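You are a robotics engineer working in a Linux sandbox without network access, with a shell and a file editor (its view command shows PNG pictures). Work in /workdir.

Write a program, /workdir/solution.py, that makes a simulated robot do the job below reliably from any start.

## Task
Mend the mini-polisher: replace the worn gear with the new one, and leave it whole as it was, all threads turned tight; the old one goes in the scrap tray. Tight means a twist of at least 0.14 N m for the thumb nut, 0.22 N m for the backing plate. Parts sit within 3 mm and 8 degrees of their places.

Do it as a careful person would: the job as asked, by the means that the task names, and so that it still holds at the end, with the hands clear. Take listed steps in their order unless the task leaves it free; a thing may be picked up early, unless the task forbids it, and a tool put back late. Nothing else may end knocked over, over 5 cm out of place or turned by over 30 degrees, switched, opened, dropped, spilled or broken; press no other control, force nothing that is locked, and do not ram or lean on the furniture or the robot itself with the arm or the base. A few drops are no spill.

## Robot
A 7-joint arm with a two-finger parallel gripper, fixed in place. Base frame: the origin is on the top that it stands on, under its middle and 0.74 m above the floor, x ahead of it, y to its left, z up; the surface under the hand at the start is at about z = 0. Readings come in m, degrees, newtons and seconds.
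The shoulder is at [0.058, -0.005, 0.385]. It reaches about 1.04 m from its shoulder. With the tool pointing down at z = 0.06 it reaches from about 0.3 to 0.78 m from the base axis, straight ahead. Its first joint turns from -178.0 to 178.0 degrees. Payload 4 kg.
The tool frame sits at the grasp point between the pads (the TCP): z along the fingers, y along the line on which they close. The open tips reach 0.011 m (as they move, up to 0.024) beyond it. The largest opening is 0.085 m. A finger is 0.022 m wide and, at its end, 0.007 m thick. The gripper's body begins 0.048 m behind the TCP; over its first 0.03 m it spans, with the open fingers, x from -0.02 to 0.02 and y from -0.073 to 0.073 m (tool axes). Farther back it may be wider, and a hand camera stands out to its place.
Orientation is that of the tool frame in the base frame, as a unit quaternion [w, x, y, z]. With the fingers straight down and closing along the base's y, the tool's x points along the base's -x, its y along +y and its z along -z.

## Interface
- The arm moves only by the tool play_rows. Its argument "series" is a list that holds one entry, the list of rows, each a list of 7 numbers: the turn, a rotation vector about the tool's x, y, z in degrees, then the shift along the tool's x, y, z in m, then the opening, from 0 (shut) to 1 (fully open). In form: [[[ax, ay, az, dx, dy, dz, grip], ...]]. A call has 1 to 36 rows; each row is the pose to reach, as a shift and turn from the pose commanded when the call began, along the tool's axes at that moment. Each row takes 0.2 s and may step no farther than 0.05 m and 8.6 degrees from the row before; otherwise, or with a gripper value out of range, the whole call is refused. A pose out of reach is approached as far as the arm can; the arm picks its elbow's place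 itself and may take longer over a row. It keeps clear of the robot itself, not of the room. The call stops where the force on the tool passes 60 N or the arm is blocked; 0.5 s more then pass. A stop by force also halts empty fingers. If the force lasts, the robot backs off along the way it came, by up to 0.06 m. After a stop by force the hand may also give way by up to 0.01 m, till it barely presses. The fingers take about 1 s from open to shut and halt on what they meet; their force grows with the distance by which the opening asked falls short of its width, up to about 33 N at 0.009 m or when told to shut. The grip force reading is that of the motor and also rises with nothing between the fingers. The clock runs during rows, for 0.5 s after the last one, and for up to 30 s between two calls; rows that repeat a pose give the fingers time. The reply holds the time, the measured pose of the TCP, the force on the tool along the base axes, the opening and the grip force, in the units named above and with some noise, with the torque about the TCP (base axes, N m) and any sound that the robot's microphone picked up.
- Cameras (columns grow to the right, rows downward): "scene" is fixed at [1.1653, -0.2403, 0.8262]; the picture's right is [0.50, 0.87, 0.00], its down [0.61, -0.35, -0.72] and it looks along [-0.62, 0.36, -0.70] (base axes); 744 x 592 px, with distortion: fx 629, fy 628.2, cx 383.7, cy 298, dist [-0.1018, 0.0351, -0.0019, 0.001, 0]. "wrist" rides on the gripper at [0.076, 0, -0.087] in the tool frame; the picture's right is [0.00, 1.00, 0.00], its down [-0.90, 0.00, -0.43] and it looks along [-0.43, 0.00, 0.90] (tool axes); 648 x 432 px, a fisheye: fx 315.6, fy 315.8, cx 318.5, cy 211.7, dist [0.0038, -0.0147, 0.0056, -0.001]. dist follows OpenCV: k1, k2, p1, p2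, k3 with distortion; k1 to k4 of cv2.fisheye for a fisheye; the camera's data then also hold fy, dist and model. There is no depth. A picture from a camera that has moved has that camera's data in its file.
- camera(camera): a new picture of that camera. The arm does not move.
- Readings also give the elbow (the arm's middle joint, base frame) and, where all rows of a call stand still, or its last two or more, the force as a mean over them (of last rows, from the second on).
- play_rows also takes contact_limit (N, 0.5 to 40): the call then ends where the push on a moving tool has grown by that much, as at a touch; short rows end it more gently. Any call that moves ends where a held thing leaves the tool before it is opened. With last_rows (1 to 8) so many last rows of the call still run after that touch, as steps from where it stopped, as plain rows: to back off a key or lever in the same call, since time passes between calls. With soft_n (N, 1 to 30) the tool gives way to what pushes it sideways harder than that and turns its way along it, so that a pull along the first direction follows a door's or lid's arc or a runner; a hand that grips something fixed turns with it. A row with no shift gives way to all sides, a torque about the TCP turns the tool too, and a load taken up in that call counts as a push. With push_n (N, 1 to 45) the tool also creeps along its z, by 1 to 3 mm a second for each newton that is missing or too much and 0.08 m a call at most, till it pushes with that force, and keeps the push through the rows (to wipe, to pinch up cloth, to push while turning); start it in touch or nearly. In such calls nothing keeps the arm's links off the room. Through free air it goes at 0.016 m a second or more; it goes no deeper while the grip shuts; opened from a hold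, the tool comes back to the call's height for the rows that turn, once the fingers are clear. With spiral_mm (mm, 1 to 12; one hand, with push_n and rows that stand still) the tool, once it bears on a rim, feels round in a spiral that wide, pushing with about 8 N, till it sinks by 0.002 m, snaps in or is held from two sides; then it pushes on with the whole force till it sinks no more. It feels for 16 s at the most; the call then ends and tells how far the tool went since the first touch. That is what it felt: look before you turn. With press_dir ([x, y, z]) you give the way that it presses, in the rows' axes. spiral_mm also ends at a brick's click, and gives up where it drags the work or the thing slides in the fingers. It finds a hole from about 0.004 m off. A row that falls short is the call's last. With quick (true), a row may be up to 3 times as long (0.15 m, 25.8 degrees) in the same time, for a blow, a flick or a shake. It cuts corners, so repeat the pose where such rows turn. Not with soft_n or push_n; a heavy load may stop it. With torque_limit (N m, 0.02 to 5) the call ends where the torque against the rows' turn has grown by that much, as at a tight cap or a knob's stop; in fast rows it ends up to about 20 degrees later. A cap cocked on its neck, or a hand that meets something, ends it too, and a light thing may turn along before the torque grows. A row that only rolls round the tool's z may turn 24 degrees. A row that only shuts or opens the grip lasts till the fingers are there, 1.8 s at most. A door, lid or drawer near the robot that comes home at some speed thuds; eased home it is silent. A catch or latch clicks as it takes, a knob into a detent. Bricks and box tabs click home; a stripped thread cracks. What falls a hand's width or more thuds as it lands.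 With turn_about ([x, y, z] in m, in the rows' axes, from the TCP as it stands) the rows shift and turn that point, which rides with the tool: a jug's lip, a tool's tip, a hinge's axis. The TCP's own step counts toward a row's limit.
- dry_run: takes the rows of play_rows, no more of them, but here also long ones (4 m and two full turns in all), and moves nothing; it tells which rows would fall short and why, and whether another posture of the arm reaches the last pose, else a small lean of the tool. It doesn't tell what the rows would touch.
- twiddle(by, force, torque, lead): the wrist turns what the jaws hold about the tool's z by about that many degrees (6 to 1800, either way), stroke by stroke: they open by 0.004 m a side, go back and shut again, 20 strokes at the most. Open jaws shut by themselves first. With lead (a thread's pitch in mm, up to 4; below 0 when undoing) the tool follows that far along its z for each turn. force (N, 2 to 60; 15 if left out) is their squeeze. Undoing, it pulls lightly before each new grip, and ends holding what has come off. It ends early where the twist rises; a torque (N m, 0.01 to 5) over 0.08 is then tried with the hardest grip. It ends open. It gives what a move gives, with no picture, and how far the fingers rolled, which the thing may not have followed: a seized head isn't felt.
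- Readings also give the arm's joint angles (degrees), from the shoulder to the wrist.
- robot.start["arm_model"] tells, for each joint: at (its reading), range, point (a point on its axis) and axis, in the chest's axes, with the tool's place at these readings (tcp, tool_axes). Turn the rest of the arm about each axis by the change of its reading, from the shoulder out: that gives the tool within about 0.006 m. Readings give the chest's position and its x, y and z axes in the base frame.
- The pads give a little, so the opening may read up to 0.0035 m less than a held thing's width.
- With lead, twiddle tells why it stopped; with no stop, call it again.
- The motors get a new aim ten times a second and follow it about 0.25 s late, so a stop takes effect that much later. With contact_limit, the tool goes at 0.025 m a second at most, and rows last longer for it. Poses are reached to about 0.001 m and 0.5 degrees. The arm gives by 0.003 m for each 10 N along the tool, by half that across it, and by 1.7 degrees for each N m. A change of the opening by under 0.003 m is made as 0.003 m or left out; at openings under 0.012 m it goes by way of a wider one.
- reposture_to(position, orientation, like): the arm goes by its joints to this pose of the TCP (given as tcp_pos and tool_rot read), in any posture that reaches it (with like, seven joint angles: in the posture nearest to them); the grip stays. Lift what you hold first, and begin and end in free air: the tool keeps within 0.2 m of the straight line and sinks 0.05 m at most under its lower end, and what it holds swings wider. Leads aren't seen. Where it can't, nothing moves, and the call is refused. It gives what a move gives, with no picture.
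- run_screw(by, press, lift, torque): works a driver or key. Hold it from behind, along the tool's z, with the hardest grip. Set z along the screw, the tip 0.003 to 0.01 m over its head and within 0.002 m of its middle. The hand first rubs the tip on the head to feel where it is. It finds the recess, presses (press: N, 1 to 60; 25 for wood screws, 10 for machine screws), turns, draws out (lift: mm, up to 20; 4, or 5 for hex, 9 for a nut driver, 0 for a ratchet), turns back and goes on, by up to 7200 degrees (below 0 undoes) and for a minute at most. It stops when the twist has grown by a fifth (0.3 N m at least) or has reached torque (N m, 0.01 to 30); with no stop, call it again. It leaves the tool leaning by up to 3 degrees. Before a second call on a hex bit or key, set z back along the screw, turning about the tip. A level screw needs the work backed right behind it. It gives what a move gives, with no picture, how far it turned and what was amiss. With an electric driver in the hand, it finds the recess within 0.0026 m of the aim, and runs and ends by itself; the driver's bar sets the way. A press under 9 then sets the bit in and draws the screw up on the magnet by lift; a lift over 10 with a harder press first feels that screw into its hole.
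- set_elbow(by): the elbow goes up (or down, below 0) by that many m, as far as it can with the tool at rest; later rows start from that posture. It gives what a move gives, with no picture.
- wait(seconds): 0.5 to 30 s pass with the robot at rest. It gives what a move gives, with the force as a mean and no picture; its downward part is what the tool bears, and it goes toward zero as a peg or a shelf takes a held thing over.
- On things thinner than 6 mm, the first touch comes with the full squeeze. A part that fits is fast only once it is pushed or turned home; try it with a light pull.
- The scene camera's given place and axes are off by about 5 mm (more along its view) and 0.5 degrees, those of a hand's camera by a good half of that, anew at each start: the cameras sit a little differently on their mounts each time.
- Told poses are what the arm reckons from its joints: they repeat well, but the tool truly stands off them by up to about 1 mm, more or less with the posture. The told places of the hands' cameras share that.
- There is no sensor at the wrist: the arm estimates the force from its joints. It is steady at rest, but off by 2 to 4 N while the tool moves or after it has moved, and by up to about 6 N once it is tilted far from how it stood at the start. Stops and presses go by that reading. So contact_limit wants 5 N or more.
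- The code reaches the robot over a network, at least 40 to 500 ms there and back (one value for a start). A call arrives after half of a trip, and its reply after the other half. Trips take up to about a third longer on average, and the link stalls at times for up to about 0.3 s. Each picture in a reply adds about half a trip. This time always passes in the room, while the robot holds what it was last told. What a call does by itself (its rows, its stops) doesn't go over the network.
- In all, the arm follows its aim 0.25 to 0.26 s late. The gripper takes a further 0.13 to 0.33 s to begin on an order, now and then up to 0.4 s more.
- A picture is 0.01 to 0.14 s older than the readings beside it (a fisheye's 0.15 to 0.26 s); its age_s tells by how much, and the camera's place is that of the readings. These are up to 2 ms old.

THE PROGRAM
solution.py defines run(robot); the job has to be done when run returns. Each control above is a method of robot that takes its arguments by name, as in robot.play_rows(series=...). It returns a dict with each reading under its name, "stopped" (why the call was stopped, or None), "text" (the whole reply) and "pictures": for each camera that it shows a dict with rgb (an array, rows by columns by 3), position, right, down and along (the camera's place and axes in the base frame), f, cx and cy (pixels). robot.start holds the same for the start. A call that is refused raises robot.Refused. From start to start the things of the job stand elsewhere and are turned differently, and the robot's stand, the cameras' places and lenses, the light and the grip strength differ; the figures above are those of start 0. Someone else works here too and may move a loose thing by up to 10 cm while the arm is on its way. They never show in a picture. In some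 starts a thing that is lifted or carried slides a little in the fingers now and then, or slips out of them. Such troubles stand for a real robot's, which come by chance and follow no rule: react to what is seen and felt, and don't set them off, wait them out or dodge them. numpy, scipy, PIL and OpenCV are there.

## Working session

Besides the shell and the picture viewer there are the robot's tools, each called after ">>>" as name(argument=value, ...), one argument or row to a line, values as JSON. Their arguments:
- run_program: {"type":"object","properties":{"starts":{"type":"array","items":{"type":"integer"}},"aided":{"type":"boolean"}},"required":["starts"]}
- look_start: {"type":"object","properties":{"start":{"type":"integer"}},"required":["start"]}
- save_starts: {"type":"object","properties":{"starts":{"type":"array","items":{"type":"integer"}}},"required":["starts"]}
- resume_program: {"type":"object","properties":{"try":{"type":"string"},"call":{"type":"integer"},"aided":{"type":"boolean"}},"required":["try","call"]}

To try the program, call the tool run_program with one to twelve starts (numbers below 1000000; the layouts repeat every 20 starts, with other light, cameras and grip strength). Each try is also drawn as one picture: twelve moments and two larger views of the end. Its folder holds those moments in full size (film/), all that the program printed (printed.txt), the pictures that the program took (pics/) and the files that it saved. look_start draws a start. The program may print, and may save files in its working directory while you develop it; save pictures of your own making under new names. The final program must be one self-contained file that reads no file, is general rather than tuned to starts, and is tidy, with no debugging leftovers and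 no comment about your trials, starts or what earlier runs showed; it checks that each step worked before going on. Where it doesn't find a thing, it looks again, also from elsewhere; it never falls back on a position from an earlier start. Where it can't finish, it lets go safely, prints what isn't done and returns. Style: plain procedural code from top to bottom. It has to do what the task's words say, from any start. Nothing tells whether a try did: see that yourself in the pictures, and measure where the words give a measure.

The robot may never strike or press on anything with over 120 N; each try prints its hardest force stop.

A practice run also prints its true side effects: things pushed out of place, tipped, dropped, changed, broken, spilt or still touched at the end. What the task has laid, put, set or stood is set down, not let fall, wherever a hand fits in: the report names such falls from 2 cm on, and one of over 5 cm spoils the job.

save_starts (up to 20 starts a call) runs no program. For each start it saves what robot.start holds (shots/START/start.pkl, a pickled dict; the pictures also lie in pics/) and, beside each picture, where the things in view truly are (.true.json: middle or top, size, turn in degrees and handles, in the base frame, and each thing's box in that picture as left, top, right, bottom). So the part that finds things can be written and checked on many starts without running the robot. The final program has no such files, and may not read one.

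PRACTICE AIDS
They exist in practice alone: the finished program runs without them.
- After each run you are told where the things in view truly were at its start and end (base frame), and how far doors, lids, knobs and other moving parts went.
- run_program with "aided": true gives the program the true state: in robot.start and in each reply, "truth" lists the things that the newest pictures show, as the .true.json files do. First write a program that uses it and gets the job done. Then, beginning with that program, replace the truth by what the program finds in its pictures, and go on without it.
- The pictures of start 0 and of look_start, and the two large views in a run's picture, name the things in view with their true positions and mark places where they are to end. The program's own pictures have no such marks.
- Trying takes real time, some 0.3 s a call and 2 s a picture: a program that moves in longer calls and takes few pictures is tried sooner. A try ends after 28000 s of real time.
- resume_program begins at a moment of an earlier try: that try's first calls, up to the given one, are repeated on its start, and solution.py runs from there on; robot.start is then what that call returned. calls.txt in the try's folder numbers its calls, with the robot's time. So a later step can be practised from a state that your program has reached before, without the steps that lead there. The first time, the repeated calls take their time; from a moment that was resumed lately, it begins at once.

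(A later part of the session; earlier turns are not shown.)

```bash
cd /workdir; cat src/a_head.py src/a_parts.py src/b_cam.py src/d_arm.py
```

```text
"""Mend the mini-polisher: strip it down, swap the worn gear for the new one and build it up again."""
import math
from types import SimpleNamespace

import cv2
import numpy as np
from scipy.optimize import least_squares
from scipy.spatial.transform import Rotation

MM = 0.001
FULL_OPENING = 0.085
BASE_AXIS = np.array([0.06, 0.0])
SHOULDER = np.array([0.06, 0.0, 0.385])
WRIST_TO_TCP = 0.31
STROKE = 300
SWING_HEIGHT = 0.24

arm = SimpleNamespace()
job = SimpleNamespace()


class Trouble(Exception):
    """A step that cannot be finished."""


class Slipped(Exception):
    """The part is no longer between the fingers."""


def unit(degrees):
    return np.array([math.cos(math.radians(degrees)), math.sin(math.radians(degrees))])


def bearing_of(vector):
    return math.degrees(math.atan2(vector[1], vector[0]))


def wrap(degrees):
    return (degrees + 180) % 360 - 180


def length(vector):
    return float(np.linalg.norm(vector))


def layer(size, low, high, tint=None, offset=0):
    """A round or oblong slice of a part, in mm: the rims of its two faces, and its colour (None for a hole)."""
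    if isinstance(size, tuple):
        outline = np.array([[1, 1], [-1, 1], [-1, -1], [1, -1]]) * size
    else:
        outline = np.array([size * unit(angle) for angle in range(0, 360, 15)])
    rims = [np.column_stack([outline + [0, offset], np.full(len(outline), z)]) for z in (low, high)]
    return SimpleNamespace(rims=np.array(rims) * MM, middle=(low + high) / 2 * MM, tint=tint)


def bore(radius, low, high, offset=0):
    return [layer(radius, z, z, offset=offset) for z in (low - 0.1, high + 0.1)]


def part_model(name, width, span, height, seat, grasp, edges, face, layers, rests, waist,
               stud=0, pitch=0.0, thread=0.0, twist=0.0, push_fit=False, squeeze=0.0):
    """A part, in mm. It is gripped across `width`, with the fingertips `grasp` above its foot, and its foot belongs at
    the height `seat`, on the spindle or on a stud. From above it shows circular `edges` and a coloured ring (`face`).
    Once fallen, it comes to lie at one of the tilts in `rests` and is gripped by its `waist` (width, height)."""
    return SimpleNamespace(name=name, width=width * MM, span=span * MM, height=height * MM, seat=seat * MM,
                           grasp=grasp * MM, edges=[r * MM for r in edges],
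                           face=(face[0] * MM, face[1] * MM, face[2]), layers=layers, rests=rests,
                           waist=(waist[0] * MM, waist[1] * MM), stud=stud,
                           pitch=pitch * MM, thread=thread * MM, twist=twist, push_fit=push_fit, squeeze=squeeze * MM)


PAD = part_model('foam pad', 56, 56, 22, 142.5, 4, [27.5], (0, 24, 'green'),
                 [layer(26, 0, 2, 'pale'), layer(28, 2, 22, 'green')], (0, 90, 180), (56, 12), squeeze=42)
PLATE = part_model('backing plate', 50, 50, 23, 119, 13, [22.8, 24.8], (0, 20, 'dark'),
                   [layer(4, -0.1, -0.1), layer(11, 0, 13, 'dark'), layer(25, 13, 22.5, 'brass'),
                    layer(23, 22.5, 23, 'dark')], (0, 48, 180), (50, 18), pitch=1.5, thread=5, twist=0.45)
COLLAR = part_model('dust collar', 32, 32, 12, 107, 1.5, [6, 15.6], (7.5, 14, 'blue'),
                    [layer(16, 0, 12, 'blue'), *bore(6, 0, 12)], (0, 90), (32, 6))
SEAL = part_model('grease seal', 27, 27, 8, 99, 1.2, [5.2, 13.2], (6.5, 12, 'pale'),
                  [layer(13.5, 0, 8, 'pale'), *bore(5.2, 0, 8)], (0, 90), (27, 4), push_fit=True)
RIGHT_NUT, LEFT_NUT = (part_model(name, 22, 22, 26, 83, 15, [3.45, 10.4], (4.5, 9.5, 'brass'),
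                                  [layer(7.5, 0, 14, 'brass'), layer(11, 14, 26, 'brass'), *bore(3.4, 0, 26)],
                                  (0, 83, 180), (22, 20), stud=side, pitch=1, thread=6, twist=0.24)
                       for name, side in (('right thumb nut', -1), ('left thumb nut', 1)))
COVER = part_model('gear cover', 42, 113, 24, 75, 12, [6, 20.6], (8, 19, 'pale'),
                   [layer(16, -0.1, -0.1), layer((11, 56.5), 0, 8, 'pale'), layer(29, 0, 8, 'pale'),
                    layer(21, 8, 24, 'pale'), layer(6, 24.1, 24.1), *bore(4, 0, 8, 46), *bore(4, 0, 8, -46)],
                   (0, 180), (58, 4))
BEARING = part_model('ball bearing', 30, 30, 9, 85, 1.2, [5, 7.8, 12.5, 14.6], (8.5, 11.8, 'blue'),
                     [layer(15, 0.2, 8.8, 'pale'), *(layer(12.5, z, z, 'blue') for z in (0.1, 8.9)),
                      *(layer(7.8, z, z, 'pale') for z in (0, 9)), *bore(5, 0, 9)], (0, 90), (30, 4.5), push_fit=True)
WORN_GEAR, NEW_GEAR = (part_model(name, 22, 51, 22, 63, 13, [5.5, 10.5], (6.5, 20, tint),
                                  [layer(24.5, 0, 9, tint), layer(11, 9, 22, tint), *bore(5.5, 0, 22)],
                                  (0, 136, 180), (49, 4.5))
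                       for name, tint in (('worn gear', 'brown'), ('new gear', 'brass')))
TAKING_APART = [PAD, PLATE, COLLAR, SEAL, RIGHT_NUT, LEFT_NUT, COVER, BEARING, WORN_GEAR]
PUTTING_TOGETHER = [NEW_GEAR, BEARING, COVER, LEFT_NUT, RIGHT_NUT, SEAL, COLLAR, PLATE, PAD]

SPINDLE_TOP, STUD_TOP, STUD_OFFSET, EAR_HEIGHT = 0.131, 0.095, 0.046, 0.008
TRAY_AREA, TRAY_RIM, TRAY_FLOOR = 0.13 * 0.11, 0.03, 0.004
# The polisher as blocks: from, to (toward its tail), half width, height.
POLISHER_BLOCKS = [(-0.06, 0.25, 0.05, 0.01), (-0.035, 0.27, 0.035, 0.095), (-0.012, 0.012, 0.058, 0.11),
                   (-0.028, 0.028, 0.028, 0.165)]


# ---------------------------------------------------------------- cameras

def camera_pose(picture, mount=None):
    """Place and axes of the camera; those of the wrist camera are corrected by its measured mounting error."""
    place = np.array(picture['position'], float)
    axes = np.column_stack([picture['right'], picture['down'], picture['along']])
    if picture['model'] != 'fisheye':
        return place, axes
    mount = job.mount if mount is None else mount
    return place + axes @ mount[:3], axes @ Rotation.from_rotvec(mount[3:]).as_matrix()


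def project(picture, points, mount=None):
    """Pixels of points that are given in the base frame."""
    place, axes = camera_pose(picture, mount)
    x, y, z = np.moveaxis((np.asarray(points, float) - place) @ axes, -1, 0)
    k = picture['dist']
    if picture['model'] == 'fisheye':
        off_axis = np.hypot(x, y)
        angle = np.arctan2(off_axis, z)
        scale = angle * np.polyval([k[3], k[2], k[1], k[0], 1], angle ** 2) / np.maximum(off_axis, 1e-9)
        u, v = scale * x, scale * y
    else:
        x, y = x / np.maximum(z, 1e-3), y / np.maximum(z, 1e-3)
        r2 = np.minimum(x * x + y * y, 2.0)
        scale = np.polyval([k[4], k[1], k[0], 1], r2)
        u = x * scale + 2 * k[2] * x * y + k[3] * (r2 + 2 * x * x)
        v = y * scale + 2 * k[3] * x * y + k[2] * (r2 + 2 * y * y)
    return np.stack([picture['f'] * u + picture['cx'], picture['fy'] * v + picture['cy']], -1)


def sample(image, pixels):
    """Image values at a two-dimensional array of pixels; zero outside the image."""
    pixels = pixels.astype(np.float32)
    return cv2.remap(image, pixels[..., 0], pixels[..., 1], cv2.INTER_LINEAR)


def plan_view(picture, centre, height, half, cell):
    """The picture redrawn as a map of the level plane at that height, and the x, y of each of its cells."""
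    steps = np.arange(-round(half / cell), round(half / cell) + 1) * cell
    places = np.stack(np.meshgrid(centre[0] + steps, centre[1] + steps), -1)
    points = np.dstack([places, np.full(places.shape[:2], height)])
    return sample(picture['rgb'].astype(np.float32), project(picture, points)), places


def ramp(value, low, high):
    return np.clip((value - low) / (high - low), 0, 1)


def colour(image, name):
    """How surely each pixel has the named colour, from 0 to 1."""
    r, g, b = np.moveaxis(np.asarray(image, np.float32) + 6, -1, 0)
    if name == 'green':
        return ramp(g / np.maximum(r, b), 1.12, 1.3)
    if name == 'red':
        return ramp(r / np.maximum(g, b), 1.55, 1.9) * ramp(r, 70, 110)
    if name == 'brass':
        glare = 0.25 * ramp(g, 215, 250)
        return ramp(np.minimum(r, 1.15 * g) / b + glare, 1.2, 1.45) * ramp(g / r, 0.52, 0.62) * ramp(r, 45, 80)
    if name == 'blue':
        return ramp(b / r, 1.3, 1.6)
    if name == 'brown':
        return ramp(r / np.maximum(g, b), 1.15, 1.35) * ramp(g / r, 0.8, 0.7) * ramp(g, 110, 80)
    if name == 'dark':
        return ramp(np.maximum(np.maximum(r, g), b), 130, 95)
    if name == 'pale':
        dimmest = np.minimum(np.minimum(r, g), b)
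        return ramp(np.maximum(np.maximum(r, g), b) / dimmest, 1.45, 1.25) * ramp(dimmest, 70, 110)
    raise ValueError(name)


def disc(radius, inner=-1.0):
    """A kernel that averages over a disc or ring; the radii are in cells."""
    steps = np.arange(-math.ceil(radius), math.ceil(radius) + 1)
    distance = np.hypot(*np.meshgrid(steps, steps))
    kernel = np.clip(radius + 0.5 - distance, 0, 1) * np.clip(distance - inner + 0.5, 0, 1)
    return (kernel / kernel.sum()).astype(np.float32)


def peaks(score, count, spacing):
    """The indices of the highest separate peaks of a map."""
    score, found = score.copy(), []
    for _ in range(count):
        row, column = np.unravel_index(np.argmax(score), score.shape)
        found.append((row, column))
        cv2.circle(score, (int(column), int(row)), int(spacing), -1e3, -1)
    return found


def spot_polisher(picture):
    """Rough place of the spindle and heading of the tail: a green pad with a red body leading away from it."""
    cell = 3 * MM
    view, places = plan_view(picture, BASE_AXIS, 0.16, 0.95, cell)
    green = colour(view, 'green')
    score = cv2.filter2D(green, -1, disc(0.027 / cell)) - cv2.filter2D(green, -1, disc(0.062 / cell, 0.046 / cell))
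    score = cv2.GaussianBlur(score, (0, 0), 1.5)
    red = colour(picture['rgb'], 'red')
    headings = np.arange(-180, 180, 2.0)
    along, across = (a.ravel() for a in np.meshgrid(np.linspace(0.08, 0.16, 9), np.linspace(-0.03, 0.03, 7)))
    best = (0.25, None)
    for peak in peaks(score, 4, 0.05 / cell):
        body = [places[peak] + np.outer(along, unit(h)) + np.outer(across, unit(h + 90)) for h in headings]
        body = np.dstack([body, np.full((len(headings), len(along)), 0.06)])
        redness = sample(red, project(picture, body)).mean(1)
        redness = sum(np.roll(redness, shift) for shift in range(-3, 4)) / 7
        merit = score[peak] * redness.max()
        if merit > best[0] and score[peak] > 0.6:
            best = (merit, (places[peak], headings[redness.argmax()]))
    return best[1]


# ---------------------------------------------------------------- arm

def axes_of(quaternion):
    return Rotation.from_quat(np.roll(quaternion, -1)).as_matrix()


def tool_axes(heading, lean=0.0):
    """Fingers down with the camera's side toward the heading; a lean swings the fingertips toward that side."""
    return Rotation.from_euler('ZY', [heading, -lean], degrees=True).as_matrix() @ np.diag([1.0, -1.0, -1.0])


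def tip_reach(width):
    """How far the fingertips reach beyond the TCP at that opening."""
    link = 0.05715
    sine = 0.6428 - (FULL_OPENING - width) / 2 / link
    return 0.011 + link * (math.sqrt(1 - sine * sine) - 0.766)


def outward(place):
    """The heading that points away from the robot at that place; the wrist is in mid-range there."""
    return bearing_of(np.asarray(place)[:2] - BASE_AXIS)


def tcp():
    return np.array(arm.reply['tcp_pos'])


def lift_force():
    return arm.reply.get('mean force', arm.reply['force'])[2]


def resync():
    """Take the measured pose as the commanded one."""
    arm.place, arm.axes, arm.samples = tcp(), axes_of(arm.reply['tool_rot']), 1
    arm.heading += wrap(bearing_of([-arm.axes[1, 1], arm.axes[0, 1]]) - arm.heading)
    arm.lean = bearing_of([-arm.axes[2, 2], arm.axes[2, 0]])


def between_fingers(part):
    if part.squeeze:
        return arm.reply['grip_force'] > 0.6
    return any(width - 4 * MM < arm.reply['grip_width'] < width + 3 * MM for width in (part.width, part.waist[0]))


def row_to(pose):
    """The turn and shift that lead from the commanded pose to another: x, y, z, heading and lean."""
    return [*Rotation.from_matrix(arm.axes.T @ tool_axes(*pose[3:])).as_rotvec(degrees=True),
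            *(pose[:3] - arm.place) @ arm.axes]


def can_follow(route):
    """Tells whether the arm could go through these poses from where it is."""
    route = np.vstack([[*arm.place, arm.heading, arm.lean], route])
    poses = [start + (end - start) * share for start, end in zip(route, route[1:]) for share in (0.25, 0.5, 0.75, 1)]
    rows = [[*map(float, row_to(pose)), min(1.0, arm.opening / FULL_OPENING)] for pose in poses]
    DBG.n += 1  # DBG
    text = arm.robot.dry_run(series=[rows])['text']
    log('dry', route[-1], text[:130])  # DBG
    return 'every row is in reach' in text


def play(rows, **options):
    """Play rows at the present opening; tells whether they ran to their end."""
    grip = min(1.0, arm.opening / FULL_OPENING)
    arm.reply = arm.robot.play_rows(series=[[[*map(float, row), grip] for row in rows]], **options)
    show(arm.reply)  # DBG
    if job.hold and ('left the tool' in (arm.reply['stopped'] or '') or not between_fingers(job.hold.part)):
        job.hold = None
        resync()
        raise Slipped
    return not arm.reply['stopped'] and 'out of reach' not in arm.reply['text']


def move(place=None, heading=None, lean=None, opening=None, step=0.04, hold=0, free=True, **options):
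    """Go straight to a pose; tells whether it was reached. In free air the readings trim the commanded pose."""
    start = np.array([*arm.place, arm.heading, arm.lean])
    goal = np.array([*(arm.place if place is None else place), arm.heading if heading is None else heading,
                     arm.lean if lean is None else lean])
    if opening is not None:
        arm.opening = opening
    way = goal - start
    count = max(1, math.ceil(length(way[:3]) / step), math.ceil(np.abs(way[3:]).sum() / 7.5))
    for first in range(0, count, 22):
        poses = [start + way * (i + 1) / count for i in range(first, min(count, first + 22))]
        rows = [row_to(pose) for pose in poses]
        if not play(rows + rows[-1:] * hold, **options):
            if arm.reply['stopped'] and length(way[3:]) < 1 < length(way[:3]) / MM:
                along = way[:3] / length(way[:3])
                arm.place = arm.place + along * ((tcp() - arm.place) @ along)
            else:
                resync()
            return False
        arm.place, arm.heading, arm.lean = poses[-1][:3], poses[-1][3], poses[-1][4]
        arm.axes = tool_axes(arm.heading, arm.lean)
        if free and length(way[:3]) > 5 * MM:
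            arm.samples += 1
            gain = max(1 / arm.samples, 0.1)
            turn = Rotation.from_matrix(arm.axes.T @ axes_of(arm.reply['tool_rot'])).as_rotvec()
            arm.place = arm.place + gain * (tcp() - arm.place)
            arm.axes = arm.axes @ Rotation.from_rotvec(gain * turn).as_matrix()
    return True


def jaws(opening):
    """Open or shut the fingers; gives the width that they come to."""
    arm.opening = opening
    play([[0] * 6])
    return arm.reply['grip_width']


def roll(degrees, sink=0.0, **options):
    """Turn about the upright tool, clockwise seen from above, and sink meanwhile; tells whether it got there."""
    count = max(1, math.ceil(abs(degrees) / 22))
    done = play([[0, 0, degrees * i / count, 0, 0, sink * i / count] for i in range(1, count + 1)], **options)
    share = 1.0
    if not done:
        middle = arm.heading - degrees / 2
        now = axes_of(arm.reply['tool_rot'])
        share = 0.5 - wrap(bearing_of(now[:, 0]) - middle) / degrees
    arm.place = arm.place - [0, 0, sink * share]
    arm.heading -= degrees * share
    arm.axes = arm.axes @ Rotation.from_euler('z', degrees * share, degrees=True).as_matrix()
    return done


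def descend(height, beyond=5 * MM, step=2 * MM):
    """Go down gently to meet something with the TCP at about that height; gives how far above it the hand stands."""
    for _ in range(6):
        if move([*arm.place[:2], height - beyond], step=step, free=False, contact_limit=6):
            break
        stopped_at = tcp()[2]
        if stopped_at < height + 1.5 * MM:
            break
        move(arm.place - [0, 0, 2.5 * MM], hold=2, free=False)
        if stopped_at - tcp()[2] < 1.2 * MM:
            move([*arm.place[:2], tcp()[2]], free=False)
            break
    return tcp()[2] - height


def shove(axis, rise):
    """Push or pull one step along an upright axis, allowing for the way the loaded arm bends outward."""
    load = tcp()[2] - arm.place[2] - rise / 2
    return move([*(axis - 0.42 * load * unit(outward(axis))), arm.place[2] + rise], hold=2, free=False)


def look(camera='wrist'):
    """A picture, taken once the arm has come to rest."""
    arm.reply = arm.robot.wait(seconds=0.5)
    DBG.n += 1  # DBG
    reply = arm.robot.camera(camera=camera)
    keep(reply, camera)  # DBG
    return reply['pictures'][camera]


def unwind():
    """Raise the hand and bring the arm into the posture from which the wrist can roll far both ways."""
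    direction = outward(arm.place)
    place = [*map(float, BASE_AXIS + 0.42 * unit(direction)), 0.45]
    move([*arm.place[:2], max(arm.place[2], SWING_HEIGHT)])
    move(place, lean=0)
    for turn in (0, 90, -90):
        orientation = np.roll(Rotation.from_matrix(tool_axes(direction + turn)).as_quat(), 1)
        try:
            arm.reply = arm.robot.reposture_to(position=place, orientation=orientation.tolist(),
                                               like=[direction, 20, 0, 85, 0, 80, turn])
        except arm.robot.Refused as refusal:
            log('refused', refusal)  # DBG
            continue
        show(arm.reply)  # DBG
        log(arm.reply['joint angles'])  # DBG
        arm.heading = direction + turn
        resync()
        return


def wake(robot):
    """Take over the arm as it stands."""
    arm.robot, arm.reply, arm.opening = robot, robot.start, FULL_OPENING
    joints = robot.start['joint angles']
    arm.heading = outward(tcp()) + joints[6]
    resync()
    if min(joints[1], joints[3], joints[5]) < 0 or max(abs(joints[2]), abs(joints[4])) > 90:
        unwind()
```

```bash
cd /workdir; cat src/e_plan.py src/f_hand.py src/f_right.py
```

```text
# ---------------------------------------------------------------- room for the hand

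def on_polisher(along, across):
    return job.spindle + along * unit(job.heading) + across * unit(job.heading + 90)


def post_of(part):
    """Where the spindle or stud of a part stands, and the height of its top."""
    if part.stud:
        return on_polisher(0, part.stud * STUD_OFFSET), STUD_TOP
    return job.spindle, max(SPINDLE_TOP, part.seat)


def polisher_gap(points):
    """The level distance from each point to those bits of the polisher that reach up to it."""
    points = np.asarray(points)
    along, across = ((points[..., :2] - job.spindle) @ unit(job.heading + turn) for turn in (0, 90))
    gap = np.ones(along.shape)
    for start, end, half_width, top in POLISHER_BLOCKS:
        distance = np.hypot(along - np.clip(along, start, end), across - np.clip(across, -half_width, half_width))
        gap = np.where(points[..., 2] < top + 0.01, np.minimum(gap, distance), gap)
    return gap


def hand_points(place, axes, opening):
    """Points on the outside of the fingers, and of the rest of the hand with its camera, in the base frame."""
    fingers = [[x, side * (opening / 2 + y), tip_reach(opening) - z]
               for x in (-0.011, 0, 0.011) for side in (-1, 1) for y, z in ((0.002, 0), (0.008, 0), (0.014, 0.025))]
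    knuckles = [[x, side * (0.045 + opening / 3), -0.045] for x in (-0.02, 0.02) for side in (-1, 1)]
    palm = [[*(0.053 * unit(angle)), z] for angle in range(0, 360, 45) for z in (-0.082, -0.14)]
    camera = [[x, y, z] for x, z in ((0.06, -0.07), (0.087, -0.085), (0.1, -0.125)) for y in (-0.025, 0.025)]
    return place + np.array(fingers) @ axes.T, place + np.array(knuckles + palm + camera) @ axes.T


def in_reach(place, axes):
    return 0.255 < length(place - WRIST_TO_TCP * axes[:, 2] - SHOULDER) < 0.715


def reachable_heading(heading, place):
    """The same heading, counted so that the wrist has it within its range at that place."""
    return outward(place) + wrap(heading - outward(place))


def pose_cost(place, heading, lean, opening, room=None):
    """How unfit a low pose of the hand is: out of reach, near the polisher or over things on the bench."""
    axes = tool_axes(heading, lean)
    fingers, body = hand_points(place, axes, opening)
    cost = 100.0 * (not in_reach(place, axes) or not in_reach(place + [0, 0, 0.05], axes))
    cost += 100.0 * (abs(wrap(heading - outward(place))) > 160 or body[:, 2].min() < 0.007)
    cost += 30 * ramp(polisher_gap(fingers).min(), 0.006, 0) + 30 * ramp(polisher_gap(body).min(), 0.02, 0)
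    if room is not None:
        gaps, places = room
        cell = places[0, 1, 0] - places[0, 0, 0]
        under_fingers, under_body = (sample(gaps, (points[None, :, :2] - places[0, 0]) / cell)[0]
                                     for points in (fingers, body))
        cost += 3 * np.mean(under_fingers < 0.004) + 3 * np.mean(under_body < 0.004)
        cost += 15 * np.any((under_body < 0.015) & (body[:, 2] < 0.035))
    return cost


def lean_cost(place, heading, lean):
    """How unfit a leaning pose is for the wrist: near the polisher, on the cluttered side or in line with the arm."""
    fingerward = tool_axes(heading, lean)[:, 2]
    wrist = place - np.outer([0.18, 0.25, WRIST_TO_TCP], fingerward) - [0, 0, 0.06]
    cluttered = ramp(-job.side * (wrist[-1, :2] - job.spindle) @ unit(job.heading + 90), -0.05, 0.1)
    in_line = ramp(abs(wrap(bearing_of(fingerward) - outward(place))), 60, 35)
    return (30 * ramp(polisher_gap(wrist).min(), 0.08, 0.055) + abs(lean) / 30
            + ramp(abs(lean), 15, 45) * (15 * cluttered + 8 * in_line))


def travel(place, heading, lean=0.0, opening=None, height=0.0):
    """Go to above a place, high enough for the hand and what it holds to pass over the polisher."""
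    below_tcp = length(job.hold.foot) if job.hold else tip_reach(0)
    height = max(height, job.stack_top + 0.014 + below_tcp)
    if arm.place[2] < height - 0.004:
        move([*arm.place[:2], height], opening=arm.opening)
    heading = reachable_heading(heading, place)
    if abs(arm.lean) < 0.5 and abs(heading - arm.heading) > 60:
        on_the_way = outward(arm.place) + np.clip(heading - outward(arm.place), -STROKE / 2, STROKE / 2)
        roll(arm.heading - on_the_way)
    if not move([*place[:2], height], heading, lean, opening):
        return move([*place[:2], height], heading, lean)
    return True


def look_at(place, heading=None, height=0.25):
    """A picture of the bench around a place, from as near above it as the arm can come."""
    heading = job.heading if heading is None else heading
    stand = place - 0.03 * unit(heading) - BASE_AXIS
    travel(BASE_AXIS + stand / length(stand) * np.clip(length(stand), 0.3, 0.66), heading, height=height)
    return look()


def room_for(part, room):
    """The best free spot on the bench for a part in a map of the room there, and how much is to spare around it."""
    gaps, places = room
    gaps = np.minimum(gaps, polisher_gap(np.dstack([places, np.zeros(gaps.shape)])) - 0.05)
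    for other in TAKING_APART + [NEW_GEAR]:
        if other is not part and other.name in job.places:
            gaps = np.minimum(gaps, np.linalg.norm(places - job.places[other.name], axis=2) - other.span / 2)
    radius = np.linalg.norm(places - BASE_AXIS, axis=2)
    spare = np.where((radius > 0.34) & (radius < 0.66), gaps - part.span / 2, -1.0)
    merit = 20 * np.minimum(spare, 0.032) - np.linalg.norm(places - job.spindle, axis=2)
    best = np.unravel_index(np.argmax(merit), merit.shape)
    return places[best], float(spare[best])


# ---------------------------------------------------------------- holding, picking up and setting down

def take_hold(part, foot, upright_lean=0.0):
    """Note how the part sits in the hand: where its foot is, and the lean of the tool at which it stands upright."""
    job.hold = SimpleNamespace(part=part, foot=(foot - tcp()) @ arm.axes * [1, 0, 1], lean=upright_lean,
                               ears=job.ears - arm.heading)


def let_go(part):
    job.hold = None
    jaws(part.width + 10 * MM)


def tcp_for(foot, heading):
    """Where the TCP must be for the held part to stand upright with its foot there."""
    return np.asarray(foot) - tool_axes(heading, job.hold.lean) @ job.hold.foot


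def see_in_hand():
    """How the held part seems to sit: its shift in the tool's x and y, and that of the cover's ear; None if unseen."""
    picture, part = look(), job.hold.part
    axes = axes_of(arm.reply['tool_rot'])
    foot = tcp() + axes @ job.hold.foot
    found = find_upright(picture, part, foot[:2], 0.006, foot[2], by_colour=False)
    truth(part.name[-6:])  # DBG
    log('in hand', part.name, 'hold', job.hold.foot * 1000, [(np.round((f.place - foot[:2]) @ axes[:2, :2] * 1000, 2).tolist(), round(f.score, 2), round(f.agreed, 2)) for f in found])  # DBG
    if not found:
        return None
    ear = 0.0
    if part is COVER:
        ears = find_ears(picture, found[0].place, foot[2], arm.heading)
        log('ears', ears, bearing_of(axes[:, 0]))  # DBG
        if ears is None:
            return None
        ear = math.radians(wrap(ears - bearing_of(axes[:, 0]))) * STUD_OFFSET
    return np.array([*(found[0].place - foot[:2]) @ axes[:2, :2], ear])


def spot_part(picture, part, near, within):
    """Where a picture shows the part upright on the bench, and not its twin or a look-alike; None if it does not."""
    others = [other for other in TAKING_APART + [NEW_GEAR] if other is not part]
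    twins = [job.places[other.name] for other in others if other.face == part.face and other.name in job.places]
    found = find_upright(picture, part, near, within)
    truth(part.name[-6:])  # DBG
    log('spot', part.name, [(np.round(f.place, 4).tolist(), round(f.score, 2), round(f.agreed, 2)) for f in found])  # DBG
    for seen in found:
        if seen.score < 0.45 or any(length(seen.place - twin) < 0.015 for twin in twins):
            continue
        rivals = [rival.score + rival.agreed for other in others if other.face != part.face
                  for rival in find_upright(picture, other, seen.place, 0.01)]
        log('rivals', np.array(rivals))  # DBG
        seen.ears = find_ears(picture, seen.place, 0.0, job.ears) if part is COVER else 0.0
        if seen.score + seen.agreed > max([0.9] + rivals) and seen.ears is not None:
            return seen
    return None


def fallen_places(picture, part, near, tried):
    """Places in a picture where the part may be lying, other than those already tried or taken by other parts."""
    taken = tried + [place for name, place in job.places.items() if name != part.name]
    places = []
    for pose in spot_fallen(picture, part, near, 0.2):
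        place = pose.middle[:2]
        log('fallen?', part.name, pose.middle, round(tilt_of(pose.turn)), pose.score) if pose.score > 0.25 else 0  # DBG
        if (pose.score > 0.28 and polisher_gap([*place, 0.03]) > 0
                and all(length(place - other) > 0.018 for other in taken + places)):
            places.append(place)
    return places[:2]


def search(part):
    """Look for a part where it was last seen and then all around the polisher. Gives the sighting and its picture,
    or nothing if the part had fallen over and has been turned, so that it must be looked for anew."""
    around = [on_polisher(along, across * job.side) for along, across in
              ((0, 0.2), (-0.15, 0), (0, -0.15), (0.2, 0.2), (-0.2, 0.2), (0.25, -0.1), (-0.2, -0.15), (0.35, 0.1))]
    last = job.places.get(part.name, job.spindle)
    around.sort(key=lambda place: length(place - last))
    tried = []
    for index, place in enumerate([last, last] + around):
        picture = look_at(place, job.heading + 90 * job.side * (index == 1), 0.3 if index else 0.2)
        seen = spot_part(picture, part, place, 0.22 if index else 0.13)
        if seen:
            job.places[part.name] = seen.place
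            return seen, picture
        for lying in fallen_places(picture, part, place, tried) if index else []:
            if stand_up(part, lying):
                return None
            tried.append(lying)
    raise Trouble(f'the {part.name} is nowhere to be seen')


def grasp_place(part, place, heading, lean):
    tips = np.array([*place, part.grasp + 0.011 * abs(math.sin(math.radians(lean)))])
    return tips - tip_reach(part.squeeze or part.width) * tool_axes(heading, lean)[:, 2]


def plan_grasp(part, seen, picture):
    """The heading and lean at which the hand best gets at a part on the bench, or None if it cannot."""
    room = bench_room(picture, seen.place, 0.15)
    wish = seen.ears if part is COVER else outward(seen.place) + 120 if part.pitch else job.heading
    headings = [reachable_heading(wish + turn, seen.place) for turn in range(0, 360, 180 if part is COVER else 15)]

    def cost(pose):
        heading, lean = pose
        return (pose_cost(grasp_place(part, seen.place, heading, lean), heading, lean, part.width + 14 * MM, room)
                + 4 * (lean != 0) + abs(lean) / 10 + abs(wrap(heading - wish)) / 200)

    for heading, lean in sorted(((h, lean) for h in headings for lean in (0, 8, -8, 16, -16, 24, 32)), key=cost)[:30]:
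        place = grasp_place(part, seen.place, heading, lean)
        if cost((heading, lean)) < 40 and can_follow([[*place[:2], 0.18, heading, lean], [*place, heading, lean]]):
            log('plan', part.name, heading, lean, cost((heading, lean)))  # DBG
            return heading, lean
    return None


def grip_upright(part, seen, picture):
    """Look again from close by at a part that stands on the bench, and grip it; tells whether it is in the hand."""
    plan = plan_grasp(part, seen, picture)
    if not plan:
        return False
    heading, lean = plan
    hover = grasp_place(part, seen.place, heading, lean) + [0, 0, 0.04]
    travel(hover, heading, lean, part.width + 14 * MM)
    move(hover)
    close = spot_part(look(), part, seen.place, 0.012)
    if not close:
        return False
    job.places[part.name] = close.place
    if part is COVER:
        job.ears = close.ears
        heading += (close.ears - heading + 90) % 180 - 90
    place = grasp_place(part, close.place, heading, lean)
    move(place + [0, 0, part.height - part.grasp + 6 * MM], heading)
    if descend(place[2], beyond=0, step=4 * MM) > 4.5 * MM:
        return False
    jaws(part.squeeze)
    if not between_fingers(part):
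        jaws(part.width + 14 * MM)
        return False
    take_hold(part, np.array([*close.place, 0.0]), lean)
    return True


def pick_up(part):
    """Find a part on the bench and grip it upright; where that fails, stand it on a free spot first."""
    for attempt in range(8):
        found = search(part)
        if found and grip_upright(part, *found):
            return
        if found and attempt:
            stand_up(part, job.places[part.name])
    raise Trouble(f'the {part.name} cannot be picked up')


def set_down(spot):
    """Stand the held part on the bench; it stays in the hand if the bench is not felt where it should be."""
    part, lean = job.hold.part, job.hold.lean
    heading = min(arm.heading + np.arange(-180, 180, 15), key=lambda h: abs(h - arm.heading) / 200
                  + 100 * (abs(h - outward(spot)) > STROKE / 2)
                  + pose_cost(tcp_for([*spot, 0], h), h, lean, part.width + 10 * MM))
    place = tcp_for([*spot, 0], heading)
    travel(place, heading, lean)
    if part is COVER:
        job.ears = arm.heading + job.hold.ears
    move(place + [0, 0, 0.03])
    if not -0.011 < descend(place[2], beyond=0.012, step=3 * MM) < 0.018:
        return False
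    let_go(part)
    job.places[part.name] = spot
    move(arm.place + [0, 0, 0.04])
    return True


def survey_parking(height=0.27):
    """Map the free room beside the polisher, where the arm reaches well."""
    middle = min((on_polisher(along, 0.23 * job.side) for along in np.arange(-0.1, 0.35, 0.01)),
                 key=lambda place: abs(length(place - BASE_AXIS) - 0.55))
    job.room = bench_room(look_at(middle, height=height), middle, 0.3)


def park():
    """Stand the held part on a free spot beside the polisher."""
    part = job.hold.part
    for attempt in range(4):
        spot, spare = room_for(part, job.room)
        log('park', part.name, spot, spare)  # DBG
        if (spare > 0.018 or attempt and spare > 0.008) and set_down(spot):
            survey_parking()
            return
        survey_parking(0.27 + 0.04 * attempt)
    raise Trouble(f'there is no room to set down the {part.name}')


def scrap():
    """Lay the held part in the scrap tray, leaning the hand as far as it takes to reach there."""
    part = job.hold.part
    for attempt in range(6):
        heading = outward(job.tray)
        spot = job.tray - 0.008 * unit(heading)

        def pose(lean):
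            dip = part.span / 2 * abs(math.sin(math.radians(lean - job.hold.lean)))
            return np.array([*spot, TRAY_FLOOR + dip]) - tool_axes(heading, lean) @ job.hold.foot

        lean = next((lean for lean in range(0, 45, 2) if in_reach(pose(lean), tool_axes(heading, lean))), 45)
        travel(pose(lean)[:2] - 0.03 * unit(heading), heading, max(lean, 15))
        seen = find_tray(look())
        log('tray', seen, job.tray, lean)  # DBG
        if seen is None:
            seen = find_tray(look('scene'))
        if seen is None or length(seen - job.tray) > 0.01:
            job.tray = job.tray if seen is None else seen
            if seen is not None or attempt < 2:
                continue
        spot = (job.tray if seen is None else seen) - 0.008 * unit(heading)
        move(pose(lean) + [0, 0, 0.09], lean=lean)
        move(pose(lean) + [0, 0, TRAY_RIM + 0.008])
        if -0.011 < descend(pose(lean)[2], beyond=0.012, step=3 * MM) < 0.015:
            let_go(part)
            job.places[part.name] = spot
            move(arm.place + [0, 0, 0.09])
            picture, tray = look(), job.tray
            found = find_upright(picture, part, spot, 0.06, TRAY_FLOOR)
            truth('worn')  # DBG
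            log('in tray', [(np.round(f.place, 4).tolist(), round(f.score, 2), round(f.agreed, 2)) for f in found])  # DBG
            return
    raise Trouble(f'the {part.name} cannot be laid in the scrap tray')


# ---------------------------------------------------------------- standing up a part that has fallen over

def inspect(part, near):
    """The pose of the part at about that place, from pictures from four sides, and a map of the room around it."""
    along, across = ((near - job.spindle) @ unit(job.heading + turn) for turn in (0, 90 * job.side))
    stands = [on_polisher(along + ahead, job.side * max(across + aside, min(across, -0.06)))
              for ahead, aside in ((0.03, 0.11), (0.08, 0), (0.03, -0.11), (-0.04, 0))]
    pictures = [look_at(stand, height=0.19) for stand in stands]
    pose = fit_pose(pictures, part, near)
    truth(part.name[-6:])  # DBG
    log('POSE', part.name, pose.middle, 'tilt', round(tilt_of(pose.turn)), 'dir', round(bearing_of(pose.turn[:, 2])), 'lift', pose.lift, 'score', pose.score)  # DBG
    return pose, bench_room(look_at(pose.middle[:2] - 0.03 * unit(job.heading), height=0.3), pose.middle[:2], 0.2)


def tilt_left(part, axis, lean):
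    """How far off upright the part is with the hand at that lean, given its axis in the tool's frame."""
    upward = (tool_axes(0, lean) @ axis)[2]
    return math.degrees(math.acos(np.clip(upward if 180 in part.rests else abs(upward), -1, 1)))


def waist_grasps(part, pose, room):
    """Poses of the hand that grip a lying part so that leaning the hand turns it upright, each with its cost."""
    waist = pose.middle + pose.turn[:, 2] * (part.waist[1] - part.height / 2)
    flat = part is not COVER and not 20 < tilt_of(pose.turn) < 160
    lengthwise = bearing_of(pose.turn[:, 1 if part is COVER else 2])
    grasps = []
    for turn in range(0, 360, 15 if flat else 180):
        for lean in (-50, -42, -30, -15, 0, 15, 30, 45, 55, 62):
            heading = reachable_heading(lengthwise + turn, waist)
            axes = tool_axes(heading, lean)
            clear = pose.lift + 2 * MM - 0.008 * axes[2, 2] + 0.011 * abs(axes[2, 0])
            place = [*waist[:2], max(waist[2], clear)] - (tip_reach(part.squeeze or part.waist[0]) - 0.008) * axes[:, 2]
            tilt = min(tilt_left(part, pose.turn[:, 2] @ axes, later) for later in range(-48, 63, 5))
            grasps.append((tilt / 4 + pose_cost(place, heading, lean, part.waist[0] + 14 * MM, room)
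                           + lean_cost(place, heading, lean), np.array([*place, heading, lean])))
    return grasps


def righting_poses(part, turn, spot):
    """Poses of the hand that rest the held part on that spot, with their costs; `turn` is its turn in the hand."""
    width = part.squeeze or part.waist[0]
    points = job.hold.foot + surface_points(part, turn)
    poses = []
    for heading in outward(spot) + np.arange(-150, 151, 15):
        for lean in range(-63, 64, 3):
            axes = tool_axes(heading, lean)
            lowest = min((points @ axes[2]).min(), hand_points(0, axes, width)[0][:, 2].min() - 1 * MM)
            place = np.array([*(spot - (axes @ job.hold.foot)[:2]), -lowest])
            poses.append((tilt_left(part, turn[:, 2], lean) / 4 + pose_cost(place, heading, lean, width, job.room)
                          + lean_cost(place, heading, lean), np.array([*place, heading, lean])))
    return poses


def swing_down(choices):
    """Bring the hand down to the cheapest pose that it can reach, leaning it fully only above that place.
    Tells whether it got there."""
    for cost, pose in sorted(choices, key=lambda choice: choice[0])[:30]:
        here, there = [*arm.place[:2], SWING_HEIGHT, arm.heading], [*pose[:2], SWING_HEIGHT, pose[3]]
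        route = [[*here, arm.lean], [*here, np.clip(arm.lean, -25, 25)], [*there, np.clip(pose[4], -25, 25)],
                 [*there, pose[4]], pose + [0, 0, 0.04, 0, 0]]
        if cost < 90 and can_follow(route + [pose]):
            log('RIGHT pose', pose, 'cost', cost)  # DBG
            arrived = all(move(stop[:3], *stop[3:]) for stop in route)
            return arrived and descend(pose[2], beyond=0, step=3 * MM) < 5 * MM
    return False


def stand_up(part, near):
    """If the part lies at that place, carry it to a free spot and set it down there as upright as the wrist allows.
    Tells whether it was there; one that lay upside down needs this twice."""
    pose, room = inspect(part, near)
    if pose.score < 0.32:
        return False
    job.places[part.name] = pose.middle[:2]
    survey_parking()
    jaws(part.waist[0] + 14 * MM)
    try:
        if swing_down(waist_grasps(part, pose, room)):
            jaws(part.squeeze)
            if between_fingers(part):
                take_hold(part, pose.middle, arm.lean)
                turn, spot = arm.axes.T @ pose.turn, room_for(part, job.room)[0]
                if not any(swing_down(righting_poses(part, turn, spot)) for _ in range(3)):
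                    raise Trouble(f'the {part.name} cannot be stood up')
                log('RIGHT released at tilt', tilt_left(part, turn[:, 2], arm.lean), spot)  # DBG
                job.hold, job.places[part.name] = None, spot
    except Slipped:
        log('SLIPPED while righting', part.name)  # DBG
        job.places[part.name] = tcp()[:2]
    jaws(part.waist[0] + 14 * MM)
    move(arm.place - 0.05 * arm.axes[:, 2])
    unwind()
    return True
```

```bash
cd /workdir; cat src/g_work.py src/h_run.py src/dbg.py
```

```text
# ---------------------------------------------------------------- work on the polisher

def working_heading(part, post, undoing):
    if part.pitch:
        return outward(post) + (-STROKE if undoing else STROKE) / 2
    return job.heading + 90 * job.side if part is COVER else job.heading


def feel_on_post(part):
    """Touch the part from above with a fingertip either side of its post; gives the height of its foot, or None."""
    post, post_top = post_of(part)
    opening = 14 * MM
    seated = part.seat + part.height + tip_reach(opening)
    travel(post, arm.heading if part.pitch else job.heading, opening=opening)
    move([*post, seated + post_top - part.seat + 5 * MM], hold=2)
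    excess = descend(seated, beyond=5 * MM, step=4 * MM)
    log('feel', part.name, excess * 1000)  # DBG
    return part.seat + excess if excess > -3.5 * MM else None


def holds_on_thread(post):
    """Pull lightly on the gripped part; tells whether its thread holds it, and if so slackens the pull again."""
    start, commanded = tcp()[2], arm.place.copy()
    shove(post, 6 * MM)
    if tcp()[2] - start > 4.3 * MM:
        return False
    move(commanded, free=False)
    return True


def unscrew(part, foot):
    """Undo a threaded part stroke by stroke until it comes away in the hand."""
    post, _ = post_of(part)
    for _ in range(18):
        jaws(0)
        if not between_fingers(part):
            raise Slipped
        rise = np.clip(part.seat + part.thread + 0.5 * MM - foot, 0, part.pitch * STROKE / 360)
        roll(-STROKE, -rise)
        foot += rise
        if foot > part.seat + part.thread - 0.3 * MM and not holds_on_thread(post):
            return
        jaws(part.width + 8 * MM)
        roll(arm.heading - outward(post) + STROKE / 2)
    raise Trouble(f'the {part.name} does not come off its thread')


def wring(post, height):
    """Work a gripped push-fit part along the spindle, twisting it to and fro, until the TCP is at that height."""
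    sense, idle = np.sign(height - tcp()[2]), 0
    shove(post, sense * 5 * MM)
    while sense * (height - tcp()[2]) > 0.8 * MM and idle < 3:
        before, lag = tcp()[2], abs(arm.place[2] - tcp()[2])
        roll(90 if arm.heading > outward(post) else -90, -sense * np.clip(11 * MM - lag, 0, 5 * MM))
        idle = idle + 1 if sense * (tcp()[2] - before) < 0.4 * MM else 0
    move([*post, tcp()[2]], free=False)
    return idle < 3


def take_off(part, foot):
    """Lift the part whose foot is at that height off its spindle or stud."""
    post, post_top = post_of(part)
    grasp = part.grasp + tip_reach(part.squeeze or part.width)
    travel(post, working_heading(part, post, True), opening=part.width + (14 if part.squeeze else 10) * MM)
    move([*post, foot + part.height - part.grasp + grasp + 6 * MM])
    if descend(foot + grasp, beyond=0, step=4 * MM) > 3 * MM:
        raise Slipped
    if part.pitch:
        unscrew(part, foot)
        foot = tcp()[2] - grasp
    else:
        jaws(part.squeeze)
    if not between_fingers(part):
        jaws(part.width + 10 * MM)
        raise Slipped
    take_hold(part, np.array([*post, foot]))
    if part.push_fit and not wring(post, post_top + grasp + 2 * MM):
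        let_go(part)
        raise Slipped
    move([*post, max(post_top + grasp + 0.014, arm.place[2])], step=0.01)


def remove(part):
    """Take a part off the polisher and put it by; if it gets away, find it and take it again."""
    job.places[part.name] = post_of(part)[0]
    for attempt in range(8):
        try:
            foot = feel_on_post(part) if attempt else part.seat
            if foot is None:
                pick_up(part)
            else:
                take_off(part, foot)
            job.stack_top = max(SPINDLE_TOP, part.seat)
            scrap() if part is WORN_GEAR else park()
            return
        except Slipped:
            log('SLIPPED', part.name)  # DBG
            job.places[part.name] = tcp()[:2]
            jaws(part.width + 10 * MM)
    raise Trouble(f'the {part.name} keeps slipping from the fingers')


def bring_over(part):
    """Carry the part just picked up to above its post; tells whether it still sits in the hand as it was gripped."""
    post, post_top = post_of(part)
    if job.hold.lean and part.pitch:
        return False
    gripped = None if part.squeeze else see_in_hand()
    heading = working_heading(part, post, False)
    if part is COVER:
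        heading -= job.hold.ears
    travel(tcp_for([*post, 0], heading), heading, job.hold.lean)
    move(tcp_for([*post, post_top + 6 * MM], arm.heading))
    if part.squeeze:
        return True
    now = see_in_hand()
    return gripped is not None and now is not None and length(now - gripped) < 1.6 * MM


def lower_onto_post(part):
    """Lower the held part over its post, feeling around for it if need be; tells whether it went on."""
    post, post_top = post_of(part)
    rest = post_top - 1.7 * MM if part.push_fit else part.seat + part.thread
    heading, start = arm.heading, post_top + 3 * MM
    nudges = [np.zeros(2)] + [size * unit(angle) for size, count in ((1.1 * MM, 6), (2.2 * MM, 8))
                              for angle in heading + np.arange(count) * 360 / count]
    for index, nudge in enumerate(nudges):
        turn = (0, 1.5, -1.5)[index % 3] if part is COVER else 0
        move(tcp_for([*(post + nudge), start], heading + turn), heading + turn, free=False)
        excess = descend(tcp_for([*post, rest], heading)[2], step=(2 if rest > post_top - 0.015 else 3) * MM)
        log('lowered', part.name, index, excess * 1000)  # DBG
        if excess < (1.4 if part.push_fit else 2.5) * MM or part.squeeze:
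            return True
        start = rest + excess + 2.5 * MM
        move(arm.place + [0, 0, 2.5 * MM], free=False)
    return False


def start_thread(part):
    """Turn the held part on its post under light pressure until the thread has it."""
    post, _ = post_of(part)
    move(arm.place - [0, 0, 1 * MM], free=False)
    for stroke in range(3):
        if stroke:
            move([*arm.place[:2], tcp()[2] + 1.5 * MM], free=False)
            roll(-STROKE)
            move(arm.place - [0, 0, 3.5 * MM], free=False)
        roll(STROKE, part.pitch * STROKE / 360)
        move([*arm.place[:2], tcp()[2]], free=False)
        if holds_on_thread(post):
            return True
        descend(arm.place[2] - 6 * MM)
    return False


def twisted_tight(part):
    """Let the wrist try the twist that the part is to have; tells whether the part stood up to it."""
    arm.reply = arm.robot.twiddle(by=60, force=30, torque=part.twist, lead=part.pitch / MM)
    show(arm.reply)  # DBG
    arm.opening = arm.reply['grip_width']
    arm.heading = outward(arm.place) + arm.reply['joint angles'][6]
    resync()
    return 'rose' in (arm.reply['stopped'] or '')


def screw_home(part):
    """Run a started part down its thread and tighten it."""
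    post, _ = post_of(part)
    lowest = part.seat + part.grasp + tip_reach(part.width)
    turned = STROKE
    for _ in range(16):
        move([*post, arm.place[2]], opening=part.width + 8 * MM, hold=3, free=False)
        roll(arm.heading - outward(post) - STROKE / 2)
        jaws(0)
        start = arm.heading
        sink = np.clip(arm.place[2] - lowest, 0, part.pitch * STROKE / 360)
        free_run = roll(STROKE, sink, torque_limit=part.twist * (0.9 if part.stud else 0.7))
        turned += start - arm.heading
        log('turned', turned)  # DBG
        if not free_run or turned > 360 * part.thread / part.pitch + STROKE:
            jaws(part.width + 8 * MM)
            if twisted_tight(part):
                return True
    return False


def press_home(part):
    """With the fingertips resting on a push-fit part, press it down until it is seated."""
    post, _ = post_of(part)
    seated = part.seat + part.height + tip_reach(arm.opening)
    for _ in range(24):
        shove(post, -5 * MM)
        if lift_force() > (25 if tcp()[2] < seated + 1.2 * MM else 48):
            break
    move([*post, tcp()[2]], free=False)
    return part.seat + tcp()[2] - seated


def put_on(part):
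    """Get the held part onto its post and let go of it there; tells whether that worked."""
    if not (bring_over(part) and lower_onto_post(part)):
        return False
    if part.pitch and not start_thread(part):
        return False
    if part.push_fit:
        wring(tcp()[:2], tcp_for([*job.spindle, part.seat + 1 * MM], arm.heading)[2])
    job.places.pop(part.name)
    job.hold = None
    if part.pitch and not screw_home(part):
        raise Trouble(f'the {part.name} does not come tight')
    jaws(part.width + (14 if part.squeeze else 10) * MM)
    return True


def sits_centred(part):
    """Tells whether a picture from straight above shows the part on the spindle's axis."""
    travel(job.spindle - 0.076 * unit(job.heading), job.heading, height=0.22)
    found = find_upright(look(), part, job.spindle, 0.02, part.seat)
    truth(part.name)  # DBG
    log('centred', [(np.round((f.place - job.spindle) * 1000, 2).tolist(), round(f.score, 2), round(f.agreed, 2)) for f in found])  # DBG
    return bool(found) and length(found[0].place - job.spindle) < 2 * MM


def install(part):
    """Fetch a part, fit it and check that it is home; if it is not, take it off and start over."""
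    on_post = False
    for _ in range(10):
        try:
            fitted = False
            if not on_post:
                pick_up(part)
                fitted = put_on(part)
                if not fitted:
                    log('NOT ON', part.name)  # DBG
                    park()
                    continue
            job.stack_top = max(SPINDLE_TOP, part.seat + part.height)
            foot, on_post = feel_on_post(part), False
            if foot is None:
                continue
            if part.push_fit:
                foot = press_home(part)
            log('foot', part.name, (foot - part.seat) * 1000)  # DBG
            if foot < part.seat + 2 * MM and (fitted or not part.pitch) and (part is not PAD or sits_centred(part)):
                job.places.pop(part.name, None)
                return
            take_off(part, foot)
            park()
        except Slipped:
            log('SLIPPED', part.name)  # DBG
            job.places[part.name] = tcp()[:2]
            on_post = length(tcp()[:2] - post_of(part)[0]) < 0.04
            jaws(part.width + 10 * MM)
    raise Trouble(f'the {part.name} cannot be fitted')


# ---------------------------------------------------------------- the job

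def locate_polisher():
    """Find the polisher roughly, looking from other places too if need be."""
    pictures = list(arm.robot.start['pictures'].values())
    for direction in (0, 50, -50, 100, -100, None):
        for picture in pictures:
            rough = spot_polisher(picture)
            if rough:
                travel(rough[0], rough[1], height=0.33)
                close = spot_polisher(look())
                if close:
                    return close
        if direction is not None:
            for step in np.linspace(outward(arm.place), direction, 4)[1:]:
                move([*(BASE_AXIS + 0.45 * unit(step)), 0.42], step)
            pictures = [look(), look('scene')]
    raise Trouble('the polisher is nowhere to be seen')


def survey():
    """Measure the polisher and the camera's mount, and find the free side of the bench, the new gear and the tray."""
    for attempt in range(3):
        job.spindle, job.heading = locate_polisher()
        pictures = []
        for turn in (0, 90, 180, -90):
            heading = outward(job.spindle) + np.clip(wrap(job.heading + turn - outward(job.spindle)), -155, 155)
            travel(job.spindle, heading, height=0.205 + 0.02 * attempt)
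            pictures.append(look())
        wide = [look_at(on_polisher(0.05, 0.17 * side), height=0.31) for side in (1, -1)]
        fitted = fit_polisher(pictures + wide, job.spindle, job.heading)
        if fitted:
            break
    else:
        raise Trouble('the thumb nuts cannot be made out')
    job.spindle, job.heading = fitted
    room = {side: np.sum(bench_room(picture, on_polisher(0.03, 0.22 * side), 0.2)[0] > 0.04)
            for side, picture in zip((1, -1), wide)}
    job.side = max(room, key=room.get)
    job.ears = job.heading + 90 * job.side
    log('side', job.side, room)  # DBG
    gears = [seen for picture in wide + pictures for seen in [spot_part(picture, NEW_GEAR, job.spindle, 0.36)] if seen]
    if gears:
        job.places[NEW_GEAR.name] = max(gears, key=lambda seen: seen.score).place
    search(NEW_GEAR)
    job.tray = find_tray(look('scene'))
    for along, across in ((0.35, 0), (0.2, 0.2), (0.2, -0.2), (-0.15, 0)):
        if job.tray is None:
            job.tray = find_tray(look_at(on_polisher(along, across), height=0.35))
    truth('tray'); log('tray', job.tray)  # DBG
    if job.tray is None:
        raise Trouble('the scrap tray is nowhere to be seen')
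    survey_parking()


def withdraw():
    """Set down whatever is still in the hand, and raise the open hand clear."""
    try:
        if job.hold:
            park()
    except (Trouble, Slipped):
        if job.hold:
            descend(0.02, step=4 * MM)
            let_go(job.hold.part)
    if arm.opening < 0.01:
        jaws(arm.reply['grip_width'] + 10 * MM)
    move([*arm.place[:2], max(arm.place[2], 0.28)])


def run(robot):
    job.mount, job.hold, job.places, job.stack_top = np.zeros(6), None, {}, PAD.seat + PAD.height
    steps = [('find the polisher, the new gear and the scrap tray', survey, ())]
    steps += [(f'take off the {part.name}', remove, (part,)) for part in TAKING_APART]
    steps += [(f'fit the {part.name}', install, (part,)) for part in PUTTING_TOGETHER]
    wake(robot)
    for index, (_, step, arguments) in enumerate(steps):
        try:
            log('=====', steps[index][0]); DBG.part = arguments[0].name if arguments else None; dump(index)  # DBG
            step(*arguments)
        except (Trouble, robot.Refused) as trouble:
            print(f'Stopped: {trouble}. Not done:', '; '.join(words for words, _, _ in steps[index:]))
            break
    else:
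        print('The new gear is in, the polisher is whole and tight, and the worn gear is in the scrap tray.')
    withdraw()
    look('scene'); truth('')  # DBG
import pickle, time as _time
from PIL import Image
LOG = open('log.txt', 'a')
DBG = SimpleNamespace(n=0, t0=_time.process_time())
def log(*a):
    print(*[np.round(x, 4) if isinstance(x, (np.ndarray, float, np.floating)) else x for x in a], file=LOG); LOG.flush()
def show(r):
    import sys
    f = sys._getframe(2); names = []
    while f and len(names) < 3 and f.f_code.co_name != 'run':
        names.append(f.f_code.co_name); f = f.f_back
    DBG.n += 1
    R = axes_of(r['tool_rot'])
    log('#%d' % DBG.n, '<'.join(names), 't', r['clock'], 'p', r['tcp_pos'], 'a %.1f' % math.degrees(math.atan2(R[0,1], -R[1,1])), 'F', r.get('mean force', r['force']), 'Tz', r['wrist_torque'][2], 'w', r['grip_width'], 'gf', r['grip_force'], 'J', [round(r['joint angles'][i]) for i in (0, 2, 6)], (r['stopped'] or '')[:110])
    extra=[l for l in r['text'].split('\n') if not l.startswith(('clock','tcp_pos','tool_rot','force:','wrist_torque','grip_width','grip_force','joint angles','elbow','chest','joints allow','mean force','stopped in row'))]
    if extra: log('    |', ' / '.join(extra)[:400])
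def keep(r, cam):
    import sys
    DBG.n += 1
    name = '%04d_%s' % (DBG.n, sys._getframe(2).f_code.co_name)
    pickle.dump(dict(picture=r['pictures'][cam], truth=r.get('truth'), mount=job.mount.copy(), reply={k: v for k, v in arm.reply.items() if k not in ('pictures', 'truth')}, part=getattr(DBG, 'part', None), job={k: v for k, v in vars(job).items() if k in ('spindle', 'heading')}), open(name + '.pkl', 'wb'))
    DBG.truth = r.get('truth') or []
    log('#%d' % DBG.n, 'PIC', name, cam)
def truth(name):
    for t in getattr(DBG, 'truth', []):
        if name in t['name']: log('   T', t['name'], t.get('centre', t.get('top')), 'yaw', t['yaw'], 'tilt', t.get('tilt'), t.get('foot_top_z'))


def dump(index):
    pickle.dump(dict(n=DBG.n, job={k: v for k, v in vars(job).items() if k != 'hold'}, arm={k: v for k, v in vars(arm).items() if k not in ('robot', 'reply')}), open('state%02d.pk' % index, 'wb'))
```

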